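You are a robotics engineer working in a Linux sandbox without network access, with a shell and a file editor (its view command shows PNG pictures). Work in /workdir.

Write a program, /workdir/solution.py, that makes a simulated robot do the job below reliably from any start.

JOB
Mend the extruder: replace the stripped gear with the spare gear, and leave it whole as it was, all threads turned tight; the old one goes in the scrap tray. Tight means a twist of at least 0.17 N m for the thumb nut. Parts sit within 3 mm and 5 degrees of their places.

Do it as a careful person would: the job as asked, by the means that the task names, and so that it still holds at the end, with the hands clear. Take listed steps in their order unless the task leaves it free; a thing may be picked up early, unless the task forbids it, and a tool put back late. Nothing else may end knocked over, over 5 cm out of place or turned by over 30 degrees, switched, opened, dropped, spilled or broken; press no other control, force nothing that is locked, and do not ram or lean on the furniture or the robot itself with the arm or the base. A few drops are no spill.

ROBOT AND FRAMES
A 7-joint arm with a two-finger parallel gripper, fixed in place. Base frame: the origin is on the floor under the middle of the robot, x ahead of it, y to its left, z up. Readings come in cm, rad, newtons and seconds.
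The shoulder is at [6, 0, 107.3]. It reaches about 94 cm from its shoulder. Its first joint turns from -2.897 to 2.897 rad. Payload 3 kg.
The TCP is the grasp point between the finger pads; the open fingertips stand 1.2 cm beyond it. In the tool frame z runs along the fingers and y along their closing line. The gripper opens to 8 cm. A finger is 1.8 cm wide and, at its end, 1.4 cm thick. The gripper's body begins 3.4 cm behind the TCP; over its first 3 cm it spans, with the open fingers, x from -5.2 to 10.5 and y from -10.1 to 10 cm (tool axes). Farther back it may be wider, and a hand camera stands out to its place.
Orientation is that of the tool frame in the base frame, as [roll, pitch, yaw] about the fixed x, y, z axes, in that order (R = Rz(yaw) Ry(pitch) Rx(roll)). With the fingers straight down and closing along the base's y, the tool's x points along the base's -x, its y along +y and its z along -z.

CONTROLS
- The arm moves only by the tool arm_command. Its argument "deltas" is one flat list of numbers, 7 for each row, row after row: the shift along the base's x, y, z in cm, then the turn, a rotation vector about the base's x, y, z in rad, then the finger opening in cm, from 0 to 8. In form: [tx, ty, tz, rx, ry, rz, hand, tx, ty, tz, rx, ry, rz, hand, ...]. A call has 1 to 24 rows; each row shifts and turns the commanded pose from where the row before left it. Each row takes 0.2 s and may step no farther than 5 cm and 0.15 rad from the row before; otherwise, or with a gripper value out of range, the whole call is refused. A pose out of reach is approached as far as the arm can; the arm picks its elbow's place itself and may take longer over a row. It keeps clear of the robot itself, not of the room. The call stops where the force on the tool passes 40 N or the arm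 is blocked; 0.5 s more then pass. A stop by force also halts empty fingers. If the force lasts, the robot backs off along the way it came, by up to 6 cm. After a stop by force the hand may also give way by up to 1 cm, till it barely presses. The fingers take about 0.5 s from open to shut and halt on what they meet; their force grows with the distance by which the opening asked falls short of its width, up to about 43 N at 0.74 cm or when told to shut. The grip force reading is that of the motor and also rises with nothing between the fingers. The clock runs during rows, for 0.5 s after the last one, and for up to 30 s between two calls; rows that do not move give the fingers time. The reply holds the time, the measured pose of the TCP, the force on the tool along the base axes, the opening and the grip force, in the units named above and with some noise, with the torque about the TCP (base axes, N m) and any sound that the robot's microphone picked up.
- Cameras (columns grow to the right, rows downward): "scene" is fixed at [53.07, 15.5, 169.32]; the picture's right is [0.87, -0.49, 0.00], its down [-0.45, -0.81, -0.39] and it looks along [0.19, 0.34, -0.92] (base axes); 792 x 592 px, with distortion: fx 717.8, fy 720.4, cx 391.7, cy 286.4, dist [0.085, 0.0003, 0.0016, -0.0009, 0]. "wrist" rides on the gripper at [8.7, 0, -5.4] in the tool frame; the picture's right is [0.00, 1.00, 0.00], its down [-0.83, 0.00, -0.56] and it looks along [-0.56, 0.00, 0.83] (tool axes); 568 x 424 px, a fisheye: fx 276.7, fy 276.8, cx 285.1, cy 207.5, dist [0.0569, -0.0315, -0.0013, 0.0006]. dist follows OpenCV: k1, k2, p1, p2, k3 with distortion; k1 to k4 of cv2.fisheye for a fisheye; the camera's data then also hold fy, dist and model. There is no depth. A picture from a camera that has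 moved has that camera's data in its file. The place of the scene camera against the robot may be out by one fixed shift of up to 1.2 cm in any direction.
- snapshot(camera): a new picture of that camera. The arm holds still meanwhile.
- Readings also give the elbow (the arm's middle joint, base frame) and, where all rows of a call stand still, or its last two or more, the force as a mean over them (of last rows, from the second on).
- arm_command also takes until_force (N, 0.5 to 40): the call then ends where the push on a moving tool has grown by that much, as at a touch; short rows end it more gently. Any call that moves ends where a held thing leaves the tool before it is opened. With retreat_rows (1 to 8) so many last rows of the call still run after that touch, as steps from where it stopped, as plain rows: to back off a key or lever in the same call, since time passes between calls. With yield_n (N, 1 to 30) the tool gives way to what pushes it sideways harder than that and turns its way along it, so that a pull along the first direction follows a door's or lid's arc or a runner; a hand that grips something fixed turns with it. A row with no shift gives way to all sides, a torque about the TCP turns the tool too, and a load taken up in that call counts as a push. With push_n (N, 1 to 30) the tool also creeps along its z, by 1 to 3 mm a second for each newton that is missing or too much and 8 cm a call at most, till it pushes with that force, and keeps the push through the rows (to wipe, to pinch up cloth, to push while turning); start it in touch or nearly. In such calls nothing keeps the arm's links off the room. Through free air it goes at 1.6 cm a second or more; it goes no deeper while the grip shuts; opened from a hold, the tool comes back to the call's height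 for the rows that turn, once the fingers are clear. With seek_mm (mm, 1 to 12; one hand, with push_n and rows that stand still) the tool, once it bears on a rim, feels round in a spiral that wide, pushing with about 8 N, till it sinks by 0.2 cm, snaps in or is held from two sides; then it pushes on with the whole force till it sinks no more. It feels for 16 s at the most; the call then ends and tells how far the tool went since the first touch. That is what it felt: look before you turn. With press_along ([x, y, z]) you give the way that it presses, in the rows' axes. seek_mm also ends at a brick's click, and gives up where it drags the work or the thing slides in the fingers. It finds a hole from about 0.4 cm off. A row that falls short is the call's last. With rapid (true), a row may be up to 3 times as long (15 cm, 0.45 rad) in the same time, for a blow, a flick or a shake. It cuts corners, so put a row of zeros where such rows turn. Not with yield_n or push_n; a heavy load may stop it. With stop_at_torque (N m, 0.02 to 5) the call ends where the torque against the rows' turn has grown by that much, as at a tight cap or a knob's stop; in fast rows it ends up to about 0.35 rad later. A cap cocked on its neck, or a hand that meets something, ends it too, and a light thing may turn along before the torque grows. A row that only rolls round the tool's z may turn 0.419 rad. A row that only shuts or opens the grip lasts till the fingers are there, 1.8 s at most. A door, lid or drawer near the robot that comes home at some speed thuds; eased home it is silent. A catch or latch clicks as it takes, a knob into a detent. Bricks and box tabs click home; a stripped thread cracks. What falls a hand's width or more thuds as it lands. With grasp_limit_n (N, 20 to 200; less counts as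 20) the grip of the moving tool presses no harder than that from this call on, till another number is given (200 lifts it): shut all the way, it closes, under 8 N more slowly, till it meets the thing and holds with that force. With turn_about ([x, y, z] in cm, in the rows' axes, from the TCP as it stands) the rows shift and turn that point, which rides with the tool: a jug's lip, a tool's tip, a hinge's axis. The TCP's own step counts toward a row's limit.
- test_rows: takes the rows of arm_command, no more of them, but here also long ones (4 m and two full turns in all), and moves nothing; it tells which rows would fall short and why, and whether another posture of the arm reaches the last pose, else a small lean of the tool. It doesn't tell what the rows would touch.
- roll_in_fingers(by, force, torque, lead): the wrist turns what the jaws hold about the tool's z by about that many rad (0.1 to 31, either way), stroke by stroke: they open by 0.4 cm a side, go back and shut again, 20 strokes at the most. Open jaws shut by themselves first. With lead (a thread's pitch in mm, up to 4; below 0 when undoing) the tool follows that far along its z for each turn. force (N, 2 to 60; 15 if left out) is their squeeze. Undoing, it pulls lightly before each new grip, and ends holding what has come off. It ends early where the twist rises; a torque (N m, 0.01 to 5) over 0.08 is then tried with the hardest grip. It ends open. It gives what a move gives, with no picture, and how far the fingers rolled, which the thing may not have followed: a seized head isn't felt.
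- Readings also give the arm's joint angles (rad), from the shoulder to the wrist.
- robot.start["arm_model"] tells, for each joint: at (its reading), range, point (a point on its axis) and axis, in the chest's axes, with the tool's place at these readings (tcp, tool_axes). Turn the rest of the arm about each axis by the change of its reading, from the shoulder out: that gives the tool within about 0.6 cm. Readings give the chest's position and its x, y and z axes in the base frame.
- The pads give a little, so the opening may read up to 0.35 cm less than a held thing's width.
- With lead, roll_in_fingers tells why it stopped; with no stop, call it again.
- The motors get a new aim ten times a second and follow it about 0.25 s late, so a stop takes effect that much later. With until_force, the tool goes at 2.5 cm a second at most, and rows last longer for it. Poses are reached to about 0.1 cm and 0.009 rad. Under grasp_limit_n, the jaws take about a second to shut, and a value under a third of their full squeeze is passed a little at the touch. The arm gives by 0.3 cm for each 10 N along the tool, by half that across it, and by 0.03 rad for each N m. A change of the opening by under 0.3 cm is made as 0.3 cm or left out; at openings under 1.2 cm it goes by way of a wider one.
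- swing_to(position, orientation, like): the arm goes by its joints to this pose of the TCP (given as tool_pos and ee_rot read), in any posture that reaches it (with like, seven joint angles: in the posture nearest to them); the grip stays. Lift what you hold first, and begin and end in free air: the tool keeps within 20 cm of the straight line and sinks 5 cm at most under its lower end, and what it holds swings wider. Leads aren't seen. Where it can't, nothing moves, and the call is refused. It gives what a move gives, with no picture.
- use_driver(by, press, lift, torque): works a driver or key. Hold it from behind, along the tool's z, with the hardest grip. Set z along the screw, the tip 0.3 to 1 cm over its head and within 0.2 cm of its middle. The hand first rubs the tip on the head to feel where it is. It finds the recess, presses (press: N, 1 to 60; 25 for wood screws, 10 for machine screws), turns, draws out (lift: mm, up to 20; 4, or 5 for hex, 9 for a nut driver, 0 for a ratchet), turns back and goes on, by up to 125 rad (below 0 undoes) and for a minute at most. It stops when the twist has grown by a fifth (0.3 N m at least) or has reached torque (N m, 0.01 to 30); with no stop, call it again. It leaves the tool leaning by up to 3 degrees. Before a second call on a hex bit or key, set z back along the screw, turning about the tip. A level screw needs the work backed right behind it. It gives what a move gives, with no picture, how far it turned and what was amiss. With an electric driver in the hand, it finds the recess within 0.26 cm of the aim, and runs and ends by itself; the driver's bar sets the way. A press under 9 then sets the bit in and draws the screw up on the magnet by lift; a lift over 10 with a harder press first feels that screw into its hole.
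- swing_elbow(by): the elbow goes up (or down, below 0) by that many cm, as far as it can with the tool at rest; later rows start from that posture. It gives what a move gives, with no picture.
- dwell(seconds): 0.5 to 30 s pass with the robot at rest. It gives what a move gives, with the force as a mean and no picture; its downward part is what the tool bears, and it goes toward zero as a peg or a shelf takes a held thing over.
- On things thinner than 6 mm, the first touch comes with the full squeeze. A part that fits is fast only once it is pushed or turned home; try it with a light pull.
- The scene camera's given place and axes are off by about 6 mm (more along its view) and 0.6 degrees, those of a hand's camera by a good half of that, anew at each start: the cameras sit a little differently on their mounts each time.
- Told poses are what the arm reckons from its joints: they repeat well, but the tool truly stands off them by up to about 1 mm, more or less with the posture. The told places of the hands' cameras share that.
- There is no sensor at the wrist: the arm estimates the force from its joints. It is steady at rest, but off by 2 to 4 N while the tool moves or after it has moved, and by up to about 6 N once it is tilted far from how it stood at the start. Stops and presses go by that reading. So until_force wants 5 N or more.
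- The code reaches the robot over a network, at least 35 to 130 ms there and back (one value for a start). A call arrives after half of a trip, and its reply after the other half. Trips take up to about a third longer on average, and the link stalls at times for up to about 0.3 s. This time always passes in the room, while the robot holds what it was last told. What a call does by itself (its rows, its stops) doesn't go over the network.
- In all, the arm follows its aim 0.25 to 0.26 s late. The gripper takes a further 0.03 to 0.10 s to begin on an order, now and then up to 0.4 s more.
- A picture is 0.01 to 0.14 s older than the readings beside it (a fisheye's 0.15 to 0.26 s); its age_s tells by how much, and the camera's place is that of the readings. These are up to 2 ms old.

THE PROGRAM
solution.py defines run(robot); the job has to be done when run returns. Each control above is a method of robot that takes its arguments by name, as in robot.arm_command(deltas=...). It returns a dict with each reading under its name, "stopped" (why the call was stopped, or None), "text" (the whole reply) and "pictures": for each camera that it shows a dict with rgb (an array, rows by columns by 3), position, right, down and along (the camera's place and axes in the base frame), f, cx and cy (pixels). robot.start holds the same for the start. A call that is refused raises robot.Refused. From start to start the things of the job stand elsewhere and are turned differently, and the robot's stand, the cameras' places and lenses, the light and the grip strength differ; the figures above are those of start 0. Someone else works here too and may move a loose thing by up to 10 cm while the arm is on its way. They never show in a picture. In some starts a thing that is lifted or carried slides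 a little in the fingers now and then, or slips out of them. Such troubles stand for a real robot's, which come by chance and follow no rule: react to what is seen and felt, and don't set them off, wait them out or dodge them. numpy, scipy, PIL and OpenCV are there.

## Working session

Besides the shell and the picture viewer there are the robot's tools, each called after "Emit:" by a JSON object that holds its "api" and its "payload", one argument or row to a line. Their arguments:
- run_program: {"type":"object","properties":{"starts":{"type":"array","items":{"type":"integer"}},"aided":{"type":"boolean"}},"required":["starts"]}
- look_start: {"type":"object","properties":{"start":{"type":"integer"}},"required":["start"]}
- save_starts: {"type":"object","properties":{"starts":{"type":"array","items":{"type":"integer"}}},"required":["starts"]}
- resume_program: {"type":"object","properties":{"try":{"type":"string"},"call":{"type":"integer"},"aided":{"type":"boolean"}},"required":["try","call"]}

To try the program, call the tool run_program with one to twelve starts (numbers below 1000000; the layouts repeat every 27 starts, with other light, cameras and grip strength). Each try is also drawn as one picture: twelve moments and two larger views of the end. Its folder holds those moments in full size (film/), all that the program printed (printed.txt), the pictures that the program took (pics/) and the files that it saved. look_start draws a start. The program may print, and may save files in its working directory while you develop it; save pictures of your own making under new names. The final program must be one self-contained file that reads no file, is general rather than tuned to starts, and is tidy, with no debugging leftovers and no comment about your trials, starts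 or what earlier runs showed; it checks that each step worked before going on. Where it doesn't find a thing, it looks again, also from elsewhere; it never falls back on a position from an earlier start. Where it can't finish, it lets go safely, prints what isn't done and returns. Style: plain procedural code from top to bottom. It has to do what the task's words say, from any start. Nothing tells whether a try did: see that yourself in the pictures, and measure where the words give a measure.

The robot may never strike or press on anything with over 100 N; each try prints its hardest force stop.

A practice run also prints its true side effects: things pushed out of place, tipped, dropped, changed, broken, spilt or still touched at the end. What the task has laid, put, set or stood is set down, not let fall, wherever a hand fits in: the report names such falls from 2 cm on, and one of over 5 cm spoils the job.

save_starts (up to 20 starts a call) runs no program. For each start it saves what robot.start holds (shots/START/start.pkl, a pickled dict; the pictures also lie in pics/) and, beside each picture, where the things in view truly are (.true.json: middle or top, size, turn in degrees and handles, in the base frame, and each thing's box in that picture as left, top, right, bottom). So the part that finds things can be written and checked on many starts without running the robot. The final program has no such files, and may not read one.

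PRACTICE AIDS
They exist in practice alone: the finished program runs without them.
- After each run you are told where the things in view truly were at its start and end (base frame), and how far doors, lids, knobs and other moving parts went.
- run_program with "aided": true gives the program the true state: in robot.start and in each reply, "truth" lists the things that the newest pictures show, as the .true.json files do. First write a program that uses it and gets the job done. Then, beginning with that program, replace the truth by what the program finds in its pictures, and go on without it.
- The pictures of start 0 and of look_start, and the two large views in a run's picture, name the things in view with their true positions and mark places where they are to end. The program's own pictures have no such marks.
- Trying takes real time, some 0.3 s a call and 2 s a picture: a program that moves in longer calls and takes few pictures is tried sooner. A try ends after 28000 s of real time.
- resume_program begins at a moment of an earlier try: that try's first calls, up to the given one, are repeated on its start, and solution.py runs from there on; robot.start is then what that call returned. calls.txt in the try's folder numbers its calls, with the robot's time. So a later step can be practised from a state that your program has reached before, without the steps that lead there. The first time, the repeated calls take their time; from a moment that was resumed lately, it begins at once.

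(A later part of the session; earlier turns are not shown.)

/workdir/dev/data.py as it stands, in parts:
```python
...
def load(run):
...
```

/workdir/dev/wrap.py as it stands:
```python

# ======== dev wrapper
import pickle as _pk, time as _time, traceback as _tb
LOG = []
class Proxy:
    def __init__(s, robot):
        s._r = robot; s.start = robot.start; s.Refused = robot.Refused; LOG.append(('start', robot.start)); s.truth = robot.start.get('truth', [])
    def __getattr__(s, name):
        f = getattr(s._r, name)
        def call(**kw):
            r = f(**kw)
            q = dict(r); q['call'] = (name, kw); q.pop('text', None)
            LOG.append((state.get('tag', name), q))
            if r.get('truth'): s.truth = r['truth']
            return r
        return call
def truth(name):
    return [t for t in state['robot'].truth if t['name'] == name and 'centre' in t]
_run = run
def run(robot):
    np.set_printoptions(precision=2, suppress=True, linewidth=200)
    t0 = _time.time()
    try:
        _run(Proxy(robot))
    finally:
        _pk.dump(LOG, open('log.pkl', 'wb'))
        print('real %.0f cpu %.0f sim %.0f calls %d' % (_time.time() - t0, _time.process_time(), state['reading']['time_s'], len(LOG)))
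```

```bash
cd /workdir && cat build.sh && ls src dev runs | head -120
```

```text
#!/bin/bash
# build.sh [experiment file]  -> solution.py with dev wrapper;  build.sh final -> clean
cd /workdir
if [ "$1" = final ]; then cat src/*.py > solution.py
elif [ -n "$1" ]; then cat src/[a-y]_*.py "$@" dev/wrap.py > solution.py
else cat src/*.py dev/wrap.py > solution.py; fi
python3 -m py_compile solution.py && wc -l solution.py
dev:
cam.py
data.py
e1.py
e2.py
e3.py
e4.py
e5.py
e6.py
e7.py
e8.py
e9.py
env.py
lib0.py
lib1.py
mont.py
t2.py
t3.py
t4.py
t_edge.py
wrap.py

runs:
003_start1
004_start1
005_start18
006_start1
007_start1
008_start1
009_start1
010_start0
010_start13
010_start16
010_start17
010_start23
010_start25
011_start1
011_start2
011_start3
011_start4
011_start5
011_start6
011_start7
011_start8
011_start9

src:
a_head.py
b_pictures.py
c_models.py
d_bench.py
e_motion.py
```

```bash
cd /workdir && cat src/a_head.py src/b_pictures.py src/c_models.py
```

```text
"""Mend the extruder: take it apart, scrap the stripped gear, build it up again with the spare.

Lengths are in cm, angles in rad, places in the robot's base frame. A pose is (x, y, z, yaw).
A heading is the direction in which the hand camera faces while the fingers point down.
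"""
import cv2
import numpy as np
from scipy import ndimage
from scipy.spatial.transform import Rotation

TABLE = 76.0
SHOULDER = np.array([6.0, 0.0])
PLATE = 5.6                    # top of the stand's yellow plate over the table

state = {}


class Trouble(Exception):
    """The job cannot go on."""


def unit(angle):
    return np.array([np.cos(angle), np.sin(angle)])


def wrap(angle, period=2 * np.pi):
    return (angle + period / 2) % period - period / 2


def turned(points, angle):
    c, s = np.cos(angle), np.sin(angle)
    return np.asarray(points, float) @ np.array([[c, s], [-s, c]])


def bearing_of(xy):
    return np.arctan2(xy[1] - SHOULDER[1], xy[0] - SHOULDER[0])


def radius_of(xy):
    return np.linalg.norm(np.asarray(xy)[..., :2] - SHOULDER, axis=-1)


# ---------------------------------------------------------------- pictures

def make_view(picture, opening=None):
    """A picture with its colours taken relative to the wood, and a mask of its usable pixels."""
    view = dict(picture)
    view["axes"] = np.array([picture["right"], picture["down"], picture["along"]], float)
    view["position"] = np.array(picture["position"], float)
    logs = np.log(cv2.GaussianBlur(picture["rgb"].astype(np.float32), (0, 0), 0.7) + 8)
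    tint = np.dstack([logs[..., 0] - logs[..., 1], logs[..., 1] - logs[..., 2], logs.mean(-1)])
    woody = (abs(tint[..., 0] - 0.22) < 0.2) & (abs(tint[..., 1] - 0.3) < 0.22) & (tint[..., 2] > 3.6)
    view["tint"] = tint - np.median(tint[woody] if woody.any() else tint.reshape(-1, 3), axis=0)
    view["usable"] = np.ones(tint.shape[:2], np.uint8)
    if picture["model"] == "fisheye":
        mask_hand(view, opening)
    return view


def lens(view, q):
    """Pixels of points that are given in the camera's own frame."""
    k = view["dist"]
    if view["model"] == "fisheye":
        r = np.hypot(q[..., 0], q[..., 1]) + 1e-9
        angle = np.minimum(np.arctan2(r, q[..., 2]), 1.5)
        a2 = angle * angle
        scale = angle * (1 + a2 * (k[0] + a2 * (k[1] + a2 * (k[2] + a2 * k[3])))) / r
        x, y = q[..., 0] * scale, q[..., 1] * scale
    else:
        depth = np.maximum(q[..., 2], 1.0)
        x, y = np.clip(q[..., 0] / depth, -1.2, 1.2), np.clip(q[..., 1] / depth, -1.2, 1.2)
        r2 = x * x + y * y
        scale = 1 + r2 * (k[0] + r2 * (k[1] + r2 * k[4]))
        x, y = (x * scale + 2 * k[2] * x * y + k[3] * (r2 + 2 * x * x),
                y * scale + k[2] * (r2 + 2 * y * y) + 2 * k[3] * x * y)
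    return np.stack([view["f"] * x + view["cx"], view["fy"] * y + view["cy"]], -1)


def camera_pose(view, mount=None):
    """The camera's place and axes; the hand camera's are corrected by the error of its mount."""
    if view["model"] != "fisheye":
        return view["position"], view["axes"]
    mount = state["mount"] if mount is None else mount
    return (view["position"] + mount[:3] @ view["axes"],
            Rotation.from_rotvec(mount[3:]).as_matrix() @ view["axes"])


def project(view, points, mount=None):
    position, axes = camera_pose(view, mount)
    return lens(view, (np.asarray(points, float) - position) @ axes.T)


def mask_hand(view, opening):
    """Take the fingers, the gripper's body and the dark corners out of the usable pixels."""
    rows, columns = np.indices(view["usable"].shape)
    off_axis = np.hypot(columns - view["cx"], rows - view["cy"]) / view["f"]
    view["usable"][off_axis > 1.04] = 0
    hand = [[(x, y, -3.7) for x in (-9, 4.1) for y in (side, side + 1)] for side in range(-14, 14)]
    for side in (-1, 1):
        pad = [(x, side * (opening / 2 + y), z) for x in (-1.1, 1.1) for y in (-0.1, 1.7) for z in (-1.3, 1.4)]
        link = [(x, side * (opening / 2 + y), z) for x in (-1.4, 1.4)
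                for y, z in ((0.9, -0.6), (1.8, 0.4), (4.9, -2.0), (5.2, -4.0), (1.2, -4.0))]
        hand += [pad, link]
    for corners in hand:
        q = (np.array(corners) - state["camera place"]) @ state["camera axes"].T - state["mount"][:3]
        cv2.fillConvexPoly(view["usable"], cv2.convexHull(lens(view, q).astype(np.int32)), 0)


def likeness(view, colour):
    """How much each pixel looks like a colour, from 0 to 1."""
    if colour not in view:
        warm, yellow, light = np.moveaxis(view["tint"], -1, 0)
        limits = {
            "wood": [(0.1 - abs(warm - 0.02)) / 0.03, (0.17 - abs(yellow - 0.04)) / 0.05, (light + 0.95) / 0.2],
            "yellow": [(yellow - 0.3) / 0.2, (0.08 - warm) / 0.08],
            "red": [(warm - 0.45) / 0.3, (0.15 - yellow) / 0.2],
            "black": [(-0.7 - light) / 0.3, (0.1 - yellow) / 0.15, (0.15 - warm) / 0.15],
            "white": [(-0.2 - warm - yellow) / 0.1, (warm + 0.32) / 0.08, (light + 0.25) / 0.3],
            "blue": [(-0.6 - warm - yellow) / 0.3],
        }[colour]
        view[colour] = np.clip(np.min(limits, axis=0), 0, 1).astype(np.float32)
    return view[colour]


def plan_view(view, image, grid, z):
    """An image laid out on a level grid of places at height z, and where it could be seen."""
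    pixels = project(view, np.dstack([grid, np.full(grid.shape[:2], z)])).astype(np.float32)
    seen = cv2.remap(view["usable"], pixels[..., 0], pixels[..., 1], cv2.INTER_NEAREST)
    return cv2.remap(image, pixels[..., 0], pixels[..., 1], cv2.INTER_LINEAR), seen.astype(np.float32)


def colour_map(views, colour, grid, z):
    """The mean likeness to a colour, over the views that show each place."""
    maps = [plan_view(view, likeness(view, colour), grid, z) for view in views]
    return sum(value * seen for value, seen in maps) / np.maximum(sum(seen for _, seen in maps), 1)


def make_grid(centre, half, cell):
    steps = np.arange(-round(half / cell), round(half / cell) + 1) * cell
    return np.dstack(np.meshgrid(centre[0] + steps, centre[1] + steps))


def mean_within(values, stencil):
    return cv2.filter2D(values, -1, (stencil / stencil.sum()).astype(np.float32), borderType=cv2.BORDER_CONSTANT)


def smoothed(image, weight, sigma):
    """An image blurred over its weighted pixels alone."""
    blurred = cv2.GaussianBlur(image * weight, (0, 0), sigma).reshape(image.shape)
    return blurred / (cv2.GaussianBlur(weight, (0, 0), sigma).reshape(weight.shape) + 1e-6)


def spot(views, colour, z, half_size, rounding, centre, reach):
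    """Rough poses of patches of a colour with that outline at that height, each with a score, the best first."""
    cell = 0.4
    grid = make_grid(centre, reach, cell)
    found = colour_map(views, colour, grid, TABLE + z)
    yaws = np.radians(np.arange(0, 180, 5)) if max(half_size) > rounding else [0.0]
    scores = []
    for yaw in yaws:
        local = abs(turned(make_grid((0, 0), np.hypot(*half_size) + 2.5, cell), -yaw))
        outside = np.linalg.norm(np.maximum(local - half_size + rounding, 0), axis=-1) - rounding
        scores.append(mean_within(found, outside < 0) - 1.5 * mean_within(found, abs(outside - 1.4) < 0.8))
    best, turn = np.max(scores, 0), np.argmax(scores, 0)
    peaks = np.argwhere((best == ndimage.maximum_filter(best, 11)) & (best > 0.15))
    spots = [(np.array([*grid[row, column], TABLE, yaws[turn[row, column]]]), best[row, column]) for row, column in peaks]
    return sorted(spots, key=lambda found: -found[1])[:4]

# ---------------------------------------------------------------- the shapes of the things
# A shape is a list of upright prisms: (outline, low, high, name of the top, name of the side).

def disc(radius, at=(0, 0), corners=24):
    return at + radius * unit(np.arange(corners) * 2 * np.pi / corners).T


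def slab(half_x, half_y, rounding, at=(0, 0)):
    """A rectangle with round corners; its sides have many points, as the fisheye bends them."""
    points = []
    for quarter, (a, b) in enumerate([(half_x, half_y), (half_y, half_x)] * 2):
        side = np.c_[np.full(9, a), np.linspace(rounding - b, b - rounding, 9)]
        corner = (a - rounding, b - rounding) + rounding * unit(np.linspace(0, np.pi / 2, 6)[1:-1]).T
        points.append(turned(np.vstack([side, corner]), quarter * np.pi / 2))
    return np.vstack(points) + at


def wheel(teeth, first=0.0):
    """A gear's outline; its first tooth lies so many pitches from the x axis."""
    pitch_radius = 0.075 * teeth
    flank = [(-0.18, -0.14), (0.0, -0.11), (0.15, -0.04), (0.15, 0.04), (0.0, 0.11), (-0.18, 0.14)]
    return np.array([(pitch_radius + out) * unit((k + first) * 2 * np.pi / teeth + across / pitch_radius)
                     for k in range(teeth) for out, across in flank])


def mark(outline, z, name):
    return outline, z, z, name, name


def placed(shape, pose):
    return [(turned(outline, pose[3]) + pose[:2], low + pose[2], high + pose[2], top, side)
            for outline, low, high, top, side in shape]


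def gear_shape(colour):
    return [(wheel(28, 0.5), 0, 1.0, colour, colour + " side"), (wheel(12), 1.0, 2.0, colour, colour + " side"),
            mark(disc(0.24), 2.0, "bore")]


def stand_shape():
    shape = [(slab(8.5, 5.0, 0.8), 0, 0.8, "base", "base side"),
             (slab(7.8, 3.6, 0.62), 5.15, PLATE, "plate", "plate side"),
             (disc(0.2, (-0.79, 0), 12), PLATE, 9.8, "post", "axle"),
             (disc(0.3, (2.53, 0), 12), PLATE, 9.8, "post", "axle")]
    for x in (-1, 1):
        shape += [(disc(0.58, (6.4 * x, 0), 6), PLATE, 9.1, "post", "post side"),
                  (disc(0.3, (6.4 * x, 0), 12), 9.1, 11.0, "post", "stud"),
                  (slab(0.57, 1.1, 0.05, (3.38, 2.4 * x)), PLATE, 6.47, "plate", "guide"),
                  (slab(0.35, 0.5, 0.05, (3.38, 4.0 * x)), 5.75, 6.35, "fitting", "fitting")]
        for y in (-1, 1):
            screw, ring = (7.0 * x, 2.8 * y), (-3.81 + 1.55 * x, 1.55 * y)
            shape += [(disc(0.5, screw, 8), 0.8, 5.1, "leg", "leg"),
                      (disc(0.29, screw, 12), PLATE, 5.74, "screw", "screw side"),
                      mark(disc(0.13, screw, 12), 5.74, "socket"),
                      mark(disc(0.23, ring, 12), PLATE, "ring"), mark(disc(0.14, ring, 12), PLATE, "plate")]
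    return shape


NUT = [(disc(1.18), 0, 1.4, "nut", "nut side"), mark(disc(0.37), 1.4, "bore")]
SHAPES = {
    "stand": stand_shape(),
    "tray": [(slab(4.5, 5.0, 0.7), 0, 2.5, "rim", "tray side"), mark(slab(4.15, 4.65, 0.4), 2.5, "inside")],
    "pinion": [(wheel(12), 0, 1.0, "pinion", "pinion side"), (disc(0.65), 1.0, 1.9, "pinion", "pinion side")],
    "first nut": NUT,
    "second nut": NUT,
    "cover": [(slab(7.6, 1.5, 1.0), 0, 0.8, "cover", "cover side"), mark(disc(0.78, (-3.81, 0)), 0.8, "window")],
    "spacer": [(disc(0.7), 0, 1.4, "spacer", "spacer side"), mark(disc(0.26), 1.4, "bore")],
    "bearing": [(disc(1.1), 0, 0.9, "steel", "steel side"), mark(disc(0.88), 0.9, "seal"),
                mark(disc(0.58), 0.9, "steel"), mark(disc(0.38), 0.9, "bore")],
    "drive gear": [(disc(0.8), 0, 1.0, "drive", "drive side"), (wheel(32, 0.5), 1.0, 2.0, "drive", "drive side"),
                   (disc(0.8), 2.0, 2.5, "drive", "drive side"), mark(disc(0.36), 2.5, "bore")],
    "stripped gear": gear_shape("brown"),
    "spare gear": gear_shape("white"),
}

# Where each part sits: along the stand, and its foot over the table.
SEATS = {"pinion": (-3.81, PLATE), "stripped gear": (-0.79, PLATE), "spare gear": (-0.79, PLATE),
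         "drive gear": (2.53, PLATE), "spacer": (-0.79, 7.6), "bearing": (2.53, 8.1), "cover": (0.0, 9.1),
         "first nut": (-6.4, 9.9), "second nut": (6.4, 9.9)}

# How each part is held: the TCP over its foot, its width between the pads, and the opening to clear it.
GRIPS = {"first nut": (1.4, 2.3, 3.6), "second nut": (1.4, 2.3, 3.6), "cover": (1.35, 2.95, 4.4),
         "spacer": (1.4, 1.35, 3.0), "bearing": (1.35, 2.13, 3.6), "drive gear": (2.5, 5.03, 6.4),
         "stripped gear": (2.4, 2.0, 3.2), "spare gear": (2.4, 2.0, 3.4)}


def shape_of(name):
    """A thing's shape as it is now: the stand comes with the parts that sit on it."""
    shape = SHAPES[name]
    if name == "stand":
        for part, turn in state["fitted"].items():
            shape = shape + placed(SHAPES[part], (SEATS[part][0], 0, SEATS[part][1], turn))
    return shape


def seat_of(name):
    x, y, _, yaw = state["at"]["stand"]
    return np.array([*((x, y) + SEATS[name][0] * unit(yaw)), TABLE + SEATS[name][1]])


# ---------------------------------------------------------------- fitting shapes to pictures

def paint(view, painting, window, scale):
    """Which face of a shape each point of a window shows (0 for none), at so many points a pixel."""
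    (shape, mount), (left, top, right, bottom) = painting, window
    names = sorted({name for prism in shape for name in prism[3:]})
    canvas = np.zeros(((bottom - top) * scale, (right - left) * scale), np.uint8)
    shape = sorted(shape, key=lambda prism: prism[2])
    rims = [np.c_[prism[0], np.full(len(prism[0]), z)] for prism in shape for z in prism[1:3]]
    pixels = (project(view, np.vstack(rims), mount) - (left, top) + 0.5) * scale - 0.5
    rims = np.split(np.round(pixels * 16).astype(np.int32), np.cumsum([len(rim) for rim in rims]))
    for (_, low, high, top_name, side_name), lower, upper in zip(shape, rims[::2], rims[1::2]):
        if high > low:
            for quad in np.stack([upper, np.roll(upper, 1, 0), np.roll(lower, 1, 0), lower], 1):
                cv2.fillConvexPoly(canvas, quad, names.index(side_name) + 1, cv2.LINE_8, 4)
        cv2.fillPoly(canvas, [upper], names.index(top_name) + 1, cv2.LINE_8, 4)
    return canvas, names


def window_round(view, shape, margin):
    corners = np.vstack([np.c_[prism[0], np.full(len(prism[0]), z)] for prism in shape for z in prism[1:3]])
    pixels, size = project(view, corners), view["usable"].shape[::-1]
    low = np.clip(pixels.min(0) - margin, 0, np.array(size) - 8).astype(int)
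    return (*low, *np.clip(pixels.max(0) + margin, low + 8, size).astype(int))


def compare(view, scene, values, steps, blur):
    """Paint scene(values), colour its faces to suit the picture, and compare the edges of both.

    Returns the share of the picture's edges that is explained, and the normal equations
    for the values that have a step.
    """
    window = left, top, right, bottom = window_round(view, scene(values)[0], 4 * blur + 4)
    size, scale = (right - left, bottom - top), 1 if blur > 3 else 3
    usable = view["usable"][top:bottom, left:right, None].astype(np.float32)

    def edges(image, softness):
        return smoothed(image, usable, np.hypot(blur, softness)) - smoothed(image, usable, 3 * blur)

    def shrunk(image):
        return cv2.resize(image, size, interpolation=cv2.INTER_AREA)

    red, green, blue = np.moveaxis(view["rgb"][top:bottom, left:right].astype(np.float32), -1, 0)
    seen = edges(np.dstack([(red + green + blue) / 3, 1.5 * (red - green), 1.5 * (green - blue)]), 0)
    canvas, names = paint(view, scene(values), window, scale)
    faces = np.dstack([shrunk((canvas == k + 1).astype(np.float32)) for k in range(len(names))])
    near = (cv2.GaussianBlur(faces.sum(-1), (0, 0), 1.5 * blur) > 0.03) & (usable[..., 0] > 0)
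    if near.sum() < 30:
        return 0.0, 0.0, 0.0
    faces, seen, weight = edges(faces, 0.8)[near], seen[near], np.ones((near.sum(), 1), np.float32)
    for _ in range(3):
        colours = np.linalg.solve(faces.T @ (weight * faces) + 0.05 * np.eye(len(names)), faces.T @ (weight * seen))
        error = seen - faces @ colours
        spread = (error ** 2).sum(-1, keepdims=True)
        weight = 1 / (1 + spread / (4 * spread.mean()))
    palette = np.vstack([np.zeros(3), colours]).astype(np.float32)
    slopes = np.zeros((len(values), *error.shape))
    for k in np.nonzero(steps)[0]:
        step = np.eye(len(values))[k] * steps[k] * blur
        ahead, behind = (shrunk(palette[paint(view, scene(values + way), window, scale)[0]]) for way in (step, -step))
        slopes[k] = edges(ahead - behind, 0.8)[near] / (2 * step[k])
    weight = weight / (spread.mean() * 20 * blur ** 2)
    state["dbg"] = (window, near, seen, error, canvas)
    return (1 - spread.sum() / (seen ** 2).sum(), np.einsum("ipc,jpc->ij", slopes * weight, slopes),
            np.einsum("ipc,pc->i", slopes * weight, error))


def fit(views, scene, guess, steps, doubt, blurs):
    """The values for which scene(values) suits the views best, and how well it suits each.

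    Steps are changes that move the painting by about half a pixel; doubt is how far off the guess may be.
    """
    guess, steps = np.array(guess, float), np.array(steps, float)
    values, firmness = guess.copy(), np.diag(1 / np.array(doubt, float) ** 2)
    for blur in blurs:
        shares, normals, pulls = zip(*[compare(view, scene, values, steps, blur) for view in views])
        change = np.linalg.solve(sum(normals) + firmness, sum(pulls) + firmness @ (guess - values))
        values += 1.3 * change
    return values, np.array(shares)


def fit_pose(views, name, guess, blurs, doubt=1.0):
    """The pose of a thing that stands at a known height, and the share of its edges that this explains."""
    shape = shape_of(name)
    radius = max(np.linalg.norm(prism[0], axis=1).max() for prism in shape)
    step = min(np.linalg.norm(view["position"] - guess[:3]) / view["f"] for view in views) / 2
    steps = [step, step, 0, step / radius if radius > 2 else 0]
    pose, shares = fit(views, lambda pose: (placed(shape, pose), None), guess, steps, [doubt, doubt, 1, 0.2], blurs)
    return pose, shares.max()


def best_pose(views, name, poses, blur):
    """Of several poses for a thing, the one that suits the views best."""
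    shape = shape_of(name)
    shares = [sum(compare(view, lambda pose: (placed(shape, pose), None), pose, [], blur)[0] for view in views)
              for pose in poses]
    return np.array(poses[np.argmax(shares)])


def hide(view, shape):
    """Take the pixels that a shape covers out of a view."""
    canvas = paint(view, (shape, None), (0, 0, *view["usable"].shape[::-1]), 1)[0]
    view["usable"][cv2.dilate(canvas, np.ones((9, 9))) > 0] = 0
```

```bash
cd /workdir && cat src/d_bench.py src/e_motion.py dev/wrap.py dev/e9.py dev/env.py dev/data.py
```

```text
# ---------------------------------------------------------------- the bench

CELL = 0.5                     # of the bench's maps


def find_table_edge(views, centre):
    """The table's front edge as (normal, distance), or None.

    The floor is wooden as well, but only on the table do the views agree about the grain.
    """
    grid = make_grid(centre, 45, 0.25)
    grains, weights = [], []
    for view in views:
        tint, seen = plan_view(view, view["tint"] * np.float32([4, 4, 1]), grid, TABLE)
        wood = plan_view(view, likeness(view, "wood"), grid, TABLE)[0] > 0.1
        weights.append(cv2.erode(seen * wood, np.ones((5, 5)))[..., None])
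        grains.append(smoothed(tint, weights[-1], 1.5) - smoothed(tint, weights[-1], 8))
    grains, weights = np.array(grains), np.array(weights)
    count = weights.sum(0)
    squares = ((grains - (grains * weights).sum(0) / np.maximum(count, 1)) ** 2 * weights).sum(0)
    known = count[..., 0] >= 2
    discord = np.log(np.clip((squares / np.maximum(count - 1, 1)).sum(-1)[known], 1e-4, 5e-3))
    best = (0.0, None)
    for angle in bearing_of(centre) + np.radians(np.arange(-85, 85, 0.5)):
        depth = grid[known] @ unit(angle)
        slot = ((depth - depth.min()) / 0.25).astype(int)
        before = np.cumsum(np.bincount(slot))
        excess = np.cumsum(np.bincount(slot, discord - discord.mean()))
        split = excess / np.sqrt(before * (len(slot) - before) + 1) / discord.std()
        if split.max() > best[0]:
            best = (split.max(), (unit(angle), depth.min() + 0.25 * split.argmax()))
    state["dbg"] = best[0]
    return best[1] if best[0] > 0.4 else None


def carve_heights(views, grid):
    """How high things may stand at each place: all is empty through which some view sees wood."""
    woods = [cv2.morphologyEx((likeness(view, "wood") > 0.4) * view["usable"], cv2.MORPH_OPEN, np.ones((6, 6)))
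             for view in views]
    standing = np.ones(grid.shape[:2], bool)
    heights = np.zeros(grid.shape[:2])
    for z in np.arange(0.0, 18.0, 1.0):
        standing &= sum(plan_view(view, wood, grid, TABLE + z)[0] for view, wood in zip(views, woods)) == 0
        heights[standing] = z + 1
    return heights

# ---------------------------------------------------------------- moving the arm

def tool_axes(heading, lean=0.0):
    """Fingers down and the camera facing along the heading; a lean tips the fingers forward."""
    return Rotation.from_euler("yz", [-lean, heading]).as_matrix() @ np.diag([-1.0, 1.0, -1.0])


def heading_near(heading, xy):
    """The same heading, in the turn that the wrist's last joint can take at that place."""
    middle = bearing_of(xy) + np.pi / 4
    return middle + wrap(heading - middle)


def take_reading(reply):
    state["reading"] = reply
    state["tcp"] = np.array(reply["tool_pos"], float)
    state["tcp axes"] = Rotation.from_euler("xyz", reply["ee_rot"]).as_matrix()
    return reply


def aim_from_reading():
    """Take the measured pose for the commanded one, as the robot does after a stop."""
    axes = state["tcp axes"]
    state["aim"], state["aim axes"] = state["tcp"].copy(), axes
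    heading = np.arctan2(-axes[0, 1], axes[1, 1])
    state["heading"] = heading_near(heading, state["tcp"])
    state["lean"] = np.arctan2(axes[:2, 2] @ unit(heading), -axes[2, 2])


def follow(waypoints, **options):
    """Run one row for each (place, heading, lean, opening). Returns why it was stopped, if it was."""
    for first in range(0, len(waypoints), 24):
        begin, rows = state["aim"], []
        for place, heading, lean, opening in waypoints[first:first + 24]:
            shift = np.round(place - state["aim"], 2)
            turn = np.round(Rotation.from_matrix(tool_axes(heading, lean) @ state["aim axes"].T).as_rotvec(), 3)
            rows += [*shift, *turn, opening]
            state["aim"] = state["aim"] + shift
            state["aim axes"] = Rotation.from_rotvec(turn).as_matrix() @ state["aim axes"]
            state.update(heading=heading, lean=lean, opening=opening)
        stopped = take_reading(state["robot"].arm_command(deltas=[float(v) for v in rows], **options))["stopped"]
        if stopped:
            way = state["aim"] - begin
            if "row's line" in stopped and way @ way > 1e-4:
                state["aim"] = begin + way * ((state["tcp"] - begin) @ way) / (way @ way)
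            else:
                aim_from_reading()
            return stopped
    return None


def line(place=None, heading=None, lean=None, opening=None, step=4.0, rest=0):
    """Waypoints from the commanded pose straight to another, and so many more that rest there."""
    begin = np.array([*state["aim"], state["heading"], state["lean"]])
    end = np.array([*(state["aim"] if place is None else place),
                    state["heading"] if heading is None else heading, state["lean"] if lean is None else lean])
    way = end - begin
    count = int(np.ceil(max(np.linalg.norm(way[:3]) / step, np.linalg.norm(way[3:]) / 0.135, 1)))
    opening = state["opening"] if opening is None else opening
    poses = [begin + way * min(k / count, 1) for k in range(1, count + rest + 1)]
    return [(pose[:3], pose[3], pose[4], opening) for pose in poses]


def move(place=None, heading=None, lean=None, opening=None, step=4.0, rest=0):
    """A move through free air."""
    stopped = follow(line(place, heading, lean, opening, step, rest))
    if stopped:
        raise Trouble("the arm was stopped on its way: " + stopped)


def look():
    view = make_view(state["robot"].snapshot(camera="wrist")["pictures"]["wrist"], state["reading"]["grip_width"])
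    view["tcp"], view["tcp axes"] = state["tcp"], state["tcp axes"]
    return view


def begin(robot):
    state.clear()
    state.update(robot=robot, mount=np.zeros(6), opening=8.0)
    take_reading(robot.start)
    aim_from_reading()
    camera = robot.start["pictures"]["wrist"]
    state["camera place"] = (np.array(camera["position"]) - state["tcp"]) @ state["tcp axes"]
    state["camera axes"] = np.array([camera["right"], camera["down"], camera["along"]]) @ state["tcp axes"]

# ======== dev wrapper
import pickle as _pk, time as _time, traceback as _tb
LOG = []
class Proxy:
    def __init__(s, robot):
        s._r = robot; s.start = robot.start; s.Refused = robot.Refused; LOG.append(('start', robot.start)); s.truth = robot.start.get('truth', [])
    def __getattr__(s, name):
        f = getattr(s._r, name)
        def call(**kw):
            r = f(**kw)
            q = dict(r); q['call'] = (name, kw); q.pop('text', None)
            LOG.append((state.get('tag', name), q))
            if r.get('truth'): s.truth = r['truth']
            return r
        return call
def truth(name):
    return [t for t in state['robot'].truth if t['name'] == name and 'centre' in t]
_run = run
def run(robot):
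    np.set_printoptions(precision=2, suppress=True, linewidth=200)
    t0 = _time.time()
    try:
        _run(Proxy(robot))
    finally:
        _pk.dump(LOG, open('log.pkl', 'wb'))
        print('real %.0f cpu %.0f sim %.0f calls %d' % (_time.time() - t0, _time.process_time(), state['reading']['time_s'], len(LOG)))

def polar(r, az, z):
    return np.array([*(SHOULDER + r * unit(az)), z])

def run(robot):
    begin(robot)
    pose, score = spot_stand([make_view(robot.start['pictures']['scene'])], (35, 20), 75)
    az = bearing_of(pose)
    state['tag'] = 'survey'
    views = []
    for daz, r, z, lean in ((0.36, 62, 106, -0.35), (0, 48, 106, -0.2), (-0.36, 62, 106, -0.35), (-0.13, 68, 106, -0.4), (0.13, 68, 106, -0.4)):
        move(polar(r, az + daz, z), az + daz, lean, rest=3); views.append(look())
    pose, score = spot_stand(views, pose, 25)
    az, rs = bearing_of(pose), radius_of(pose)
    state['tag'] = 'calib'
    for dh, lean, z, r in ((0, -0.2, 96, -1), (-1.25, 0, 92, -1), (0, 0, 92, 0), (1.25, 0, 92, -1), (1.25, -0.2, 96, -2)):
        move(polar(min(rs + r, 77 + 15 * lean), az, z), az + dh, lean, rest=3); look()
    state['tag'] = 'settle'
    def err(): return np.r_[(state['tcp'] - state['aim']) * 10, Rotation.from_matrix(state['tcp axes'] @ state['aim axes'].T).as_rotvec() * 1000].round(1).tolist()
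    move(polar(min(rs, 76), az, 92), az, 0); e = [err()]
    for k in range(3):
        move(); e.append(err())
    if robot.start['time_s'] == 0 and round(pose[0]) % 3 == 0: print(e)
import glob,sys
sys.path.insert(0,'/workdir/dev')
from data import *
for f in sorted(glob.glob('/workdir/src/[a-y]_*.py')): exec(compile(open(f).read(),f,'exec'),globals())
state['mount']=np.zeros(6)
state['camera place']=np.array([8.67,0,-5.34]); state['camera axes']=np.array([[0,1,0],[-.8268,0,-.5625],[-.5625,0,.8268]])
np.set_printoptions(precision=2,suppress=True,linewidth=200)
import pickle, numpy as np, cv2
def load(run):
    L=pickle.load(open(f'/workdir/runs/{run}/log.pkl','rb'))
    out=[]; last=None
    for i,(t,r) in enumerate(L):
        if 'tool_pos' in r: last=r
        if r.get('pictures'):
            for cam,pic in r['pictures'].items():
                out.append(dict(i=i,tag=t,cam=cam,pic=pic,truth=r.get('truth',[]),pose=last))
    return out
def th(d,name):
    return [t for t in d['truth'] if t['name']==name and 'centre' in t]
def tile(ims,cols,path,scale=1):
    ims=[np.dstack([i]*3) if i.ndim==2 else i for i in ims]
    ims=[np.clip(i,0,255).astype(np.uint8) for i in ims]
    h=max(i.shape[0] for i in ims); w=max(i.shape[1] for i in ims)
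    ims=[np.pad(i,((0,h-i.shape[0]+2),(0,w-i.shape[1]+2),(0,0))) for i in ims]
    while len(ims)%cols: ims.append(ims[0]*0)
    im=np.vstack([np.hstack(ims[k:k+cols]) for k in range(0,len(ims),cols)])
    if scale!=1: im=cv2.resize(im,None,fx=scale,fy=scale,interpolation=cv2.INTER_AREA if scale<1 else cv2.INTER_CUBIC)
    cv2.imwrite(path,im[...,::-1],[cv2.IMWRITE_JPEG_QUALITY,92])
```

View /workdir/start0/pics/000_scene.png

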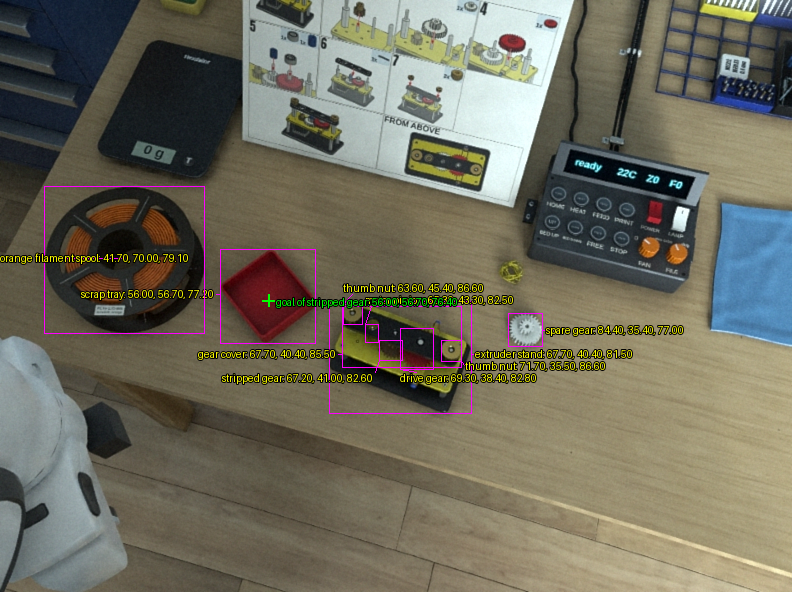

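```bash
cd /workdir && cat dev/t3.py dev/t4.py dev/t2.py | head -150; python3 - <<'E'
import json
d=json.load(open('/workdir/shots/1/pics/000_scene.true.json')) if __import__('os').path.exists('/workdir/shots/1/pics/000_scene.true.json') else None
print(json.dumps(d)[:3000])
E
ls shots/1 shots/1/pics
```

```text
exec(open('env.py').read())
import time,sys
def whole(G={}):
    s=stand_shape(G)
    for sh,x,z in ((gear_shape('old'),-.79,5.6),(DRIVE,2.53,5.6),(SPACER,-.79,7.6),(BEARING,2.53,8.1),(COVER,0,9.1),(NUT,-6.4,9.9),(NUT,6.4,9.9)):
        s=s+placed(sh,(x,0,z,0))
    return s
def overlay(v,shape,mount,k=2):
    w=window_round(v,shape,10); c,_=paint(v,shape,w,k,mount)
    im=cv2.resize((255*(v['rgb'][w[1]:w[3],w[0]:w[2]]/255.)**.7).astype(np.uint8),None,fx=k,fy=k,interpolation=cv2.INTER_CUBIC)
    e=(c!=np.roll(c,1,0))|(c!=np.roll(c,1,1)); im[e]=im[e]//2+np.uint8([0,127,127]); return im
if __name__=='__main__':
  W=whole(); ims=[]; R={}
  for run in sys.argv[1:]:
    D=load(run); st=th(D[0],'extruder stand')[0]
    V=[make_view(d['pic'],8) for d in D if d['tag']=='calib']; S=[make_view(d['pic'],8) for d in D if d['tag']=='survey']
    p,_=spot_stand(S,st['centre'],15); t0=time.time()
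    scene=lambda x:(placed(W,x[:4]),x[4:])
    x,sh=fit(V,scene,[*p,0,0,0,0,0,0],[.03,.03,0,.004]+[0]*6,[1,1,1,.1]+[1]*6,[8,8,5,5])
    x,sh=fit(V,scene,x,[.03,.03,0,.004,.03,.03,.04,.002,.002,.004],[1,1,1,.1,.3,.3,.4,.006,.006,.006],[3.5,3.5,2,2,1.2,1.2,1.2])
    print(run,'err',x[:2]-st['centre'][:2],'%.1f'%np.degrees(wrap(x[3]-np.radians(st['yaw']))),'mount',x[4:7],x[7:]*1000,'share',sh,'%.0fs'%(time.time()-t0))
    R[run]=x
    if len(ims)<5: ims+=[overlay(v,*scene(x)) for v in V]
  pickle.dump(R,open('/tmp/R.pkl','wb'))
  tile(ims,3,'/tmp/m.jpg')
exec(open('env.py').read())
import time,sys
from multiprocessing import Pool
cv2.setNumThreads(1)
G0=dict(bx=8.5,by=5.0,bh=.4,br=.8,px=7.7,py=3.6,pr=.6,pt=.3,sx=7.0,sy=2.8,sh=5.8,sr=.27,rx=-3.81,gx=3.35,gw=.6,gh=6.5,cx=7.6,cy=1.5,cr=1.0,wr=.75,nr=1.17,nb=.36,nx=6.4,nt=1.4,leg=.45)
K=list(G0)
def whole(G):
    g=G.get
    s=[(slab(g('bx'),g('by'),g('br')),0,g('bh'),'base','base side')]+stand_shape(G)[1:]
    for x in (-1,1):
        for y in (-1,1): s.append((disc(g('leg'),(g('sx')*x,g('sy')*y),8),g('bh'),5.2,'leg','leg'))
    cov=[(slab(g('cx'),g('cy'),g('cr')),0,.8,'cover','cover side'),mark(disc(g('wr'),(-3.81,0)),.8,'window')]
    nut=[(disc(g('nr')),0,g('nt'),'nut','nut side'),mark(disc(g('nb')),g('nt'),'bore')]
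    for sh,x,z in ((gear_shape('old'),-.79,5.6),(DRIVE,2.53,5.6),(cov,0,9.1),(nut,-g('nx'),9.9),(nut,g('nx'),9.9)):
        s=s+placed(sh,(x,0,z,0))
    return s
runs=[f'011_start{s}' for s in (1,3,4,5,6,7,8,9)]
VV={};X={}
ST=[.03,.03,0,.004,.03,.03,.04,.002,.002,.004]; DB=[1,1,1,.1,.3,.3,.6,.006,.006,.006]
def init(run):
    D=load(run); st=th(D[0],'extruder stand')[0]; W=whole(G0)
    scene=lambda x:(placed(W,x[:4]),x[4:])
    x,sh=fit(VV[run],scene,[*st['centre'][:2],76,np.radians(st['yaw']),0,0,0,0,0,0],ST,DB,[5,3.5,3.5,2,2,1.2]); return x
def work(a):
    run,x,g=a
    scene=lambda y:(placed(whole(dict(zip(K,y[10:]))),y[:4]),y[4:10])
    r=[compare(v,scene,np.r_[x,g],np.r_[ST,[.04]*len(K)],1.2) for v in VV[run]]
    return np.mean([q[0] for q in r]),sum(q[1] for q in r),sum(q[2] for q in r)
for run in runs: VV[run]=[make_view(d['pic'],8) for d in load(run) if d['tag']=='calib']
with Pool(2) as P:
    X=P.map(init,runs); g=np.array(list(G0.values())); g0=g.copy(); n=len(runs)
    for it in range(7):
        res=P.map(work,[(r,x,g) for r,x in zip(runs,X)])
        N=np.zeros((10*n+len(K),)*2); b=np.zeros(len(N))
        for i,(s,A,p) in enumerate(res):
            ix=np.r_[10*i:10*i+10,10*n:len(N)]; N[np.ix_(ix,ix)]+=A; b[ix]+=p
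            f=1/np.array(DB)**2; N[ix[:10],ix[:10]]+=f; b[ix[4:10]]-=f[4:]*X[i][4:]
        ix=np.arange(10*n,len(N)); N[ix,ix]+=1/.2**2; b[ix]+=(g0-g)/.2**2
        d=np.linalg.solve(N,b)*1.3; X=[x+d[10*i:10*i+10] for i,x in enumerate(X)]; g=g+d[10*n:]
        print(it,np.mean([r[0] for r in res]).round(3),' '.join('%s %.3f'%kv for kv in zip(K,g)) if it in (3,6) else '',flush=True)
for r,x in zip(runs,X):
    st=th(load(r)[0],'extruder stand')[0]
    print(r,x[:2]-st['centre'][:2],'%.2f'%np.degrees(wrap(x[3]-np.radians(st['yaw']))),x[4:7],x[7:]*1000)
exec(open('env.py').read())
import time,sys
ims=[]
for run in sys.argv[1:]:
    D=[d for d in load(run) if d['tag']=='survey']
    V=[make_view(d['pic'],8) for d in D]
    p=np.array(th(D[0],'extruder stand')[0]['centre'])
    grid=make_grid(p,45,.25)
    B=[];W=[]
    for v in V:
        t,seen=plan_view(v,v['tint']*np.float32([4,4,1]),grid,76)
        w=cv2.erode(seen*(plan_view(v,likeness(v,'wood'),grid,76)[0]>.1),np.ones((5,5)))[...,None]
        sm=lambda s:cv2.GaussianBlur(t*w,(0,0),s)/(cv2.GaussianBlur(w,(0,0),s)[...,None]+1e-6)
        B.append(sm(1.5)-sm(8)); W.append(w)
    B=np.array(B);W=np.array(W); n=W.sum(0); m=(B*W).sum(0)/np.maximum(n,1)
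    sd=np.sqrt((((B-m)**2*W).sum(0)/np.maximum(n-1,1)).sum(-1))
    im=cv2.applyColorMap(np.clip(sd*255/.06,0,255).astype(np.uint8),cv2.COLORMAP_TURBO)[...,::-1].copy(); im[n[...,0]<2]=0
    ims.append(im[::-1])
tile(ims,5,'/tmp/m.jpg',.9)
{"time_s": 0.0, "things": [{"name": "extruder stand", "centre": [50.6, 49.6, 81.5], "size": [17.0, 10.0, 11.0], "yaw": -23.0, "tilt": 0, "foot_top_z": [76.0, 87.0], "box": [313, 204, 406, 265]}, {"name": "motor pinion", "centre": [47.1, 51.1, 82.5], "size": [2.1, 2.1, 1.9], "yaw": -23.0, "tilt": 0, "foot_top_z": [81.6, 83.5], "box": [331, 222, 340, 235]}, {"name": "spare gear", "centre": [62.1, 24.0, 77.0], "size": [4.5, 4.5, 2.0], "yaw": 65.0, "tilt": 0, "foot_top_z": [76.0, 78.0], "box": [459, 331, 485, 356]}, {"name": "drive gear", "centre": [53.0, 48.6, 82.8], "size": [5.1, 5.1, 2.5], "yaw": -23.0, "tilt": 0, "foot_top_z": [81.6, 84.1], "box": [359, 213, 386, 243]}, {"name": "gear cover", "centre": [50.6, 49.6, 85.5], "size": [15.2, 3.0, 0.8], "yaw": -23.0, "tilt": 0, "foot_top_z": [85.1, 85.9], "box": [311, 213, 402, 234]}, {"name": "thumb nut", "centre": [44.8, 52.2, 86.6], "size": [2.4, 2.4, 1.4], "yaw": -23.0, "tilt": 0, "foot_top_z": [85.9, 87.3], "box": [311, 212, 326, 229]}, {"name": "thumb nut", "centre": [56.5, 47.1, 86.6], "size": [2.4, 2.4, 1.4], "yaw": -23.0, "tilt": 0, "foot_top_z": [85.9, 87.3], "box": [388, 215, 403, 230]}, {"name": "stripped gear", "centre": [49.9, 49.9, 82.6], "size": [4.5, 4.5, 2.0], "yaw": -23.0, "tilt": 0, "foot_top_z": [81.6, 83.6], "box": [343, 233, 363, 243]}, {"name": "scrap tray", "top": [32.5, 59.4, 76.4], "size": [8.2, 9.2], "yaw": -45.0}, {"name": "scrap tray", "centre": [32.5, 59.4, 77.2], "size": [9.0, 10.0, 2.5], "yaw": -45.0, "tilt": 0, "foot_top_z": [76.0, 78.5], "box": [233, 190, 282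, 258]}, {"name": "orange filament spool", "centre": [24.0, 73.5, 79.1], "size": [19.0, 19.0, 6.2], "yaw": -30.0, "tilt": 0, "foot_top_z": [76.0, 82.2], "box": [122, 108, 233, 187]}]}
shots/1:
pics
start.pkl

shots/1/pics:
000_scene.json
000_scene.png
000_scene.true.json
000_wrist.json
000_wrist.png
000_wrist.true.json
```

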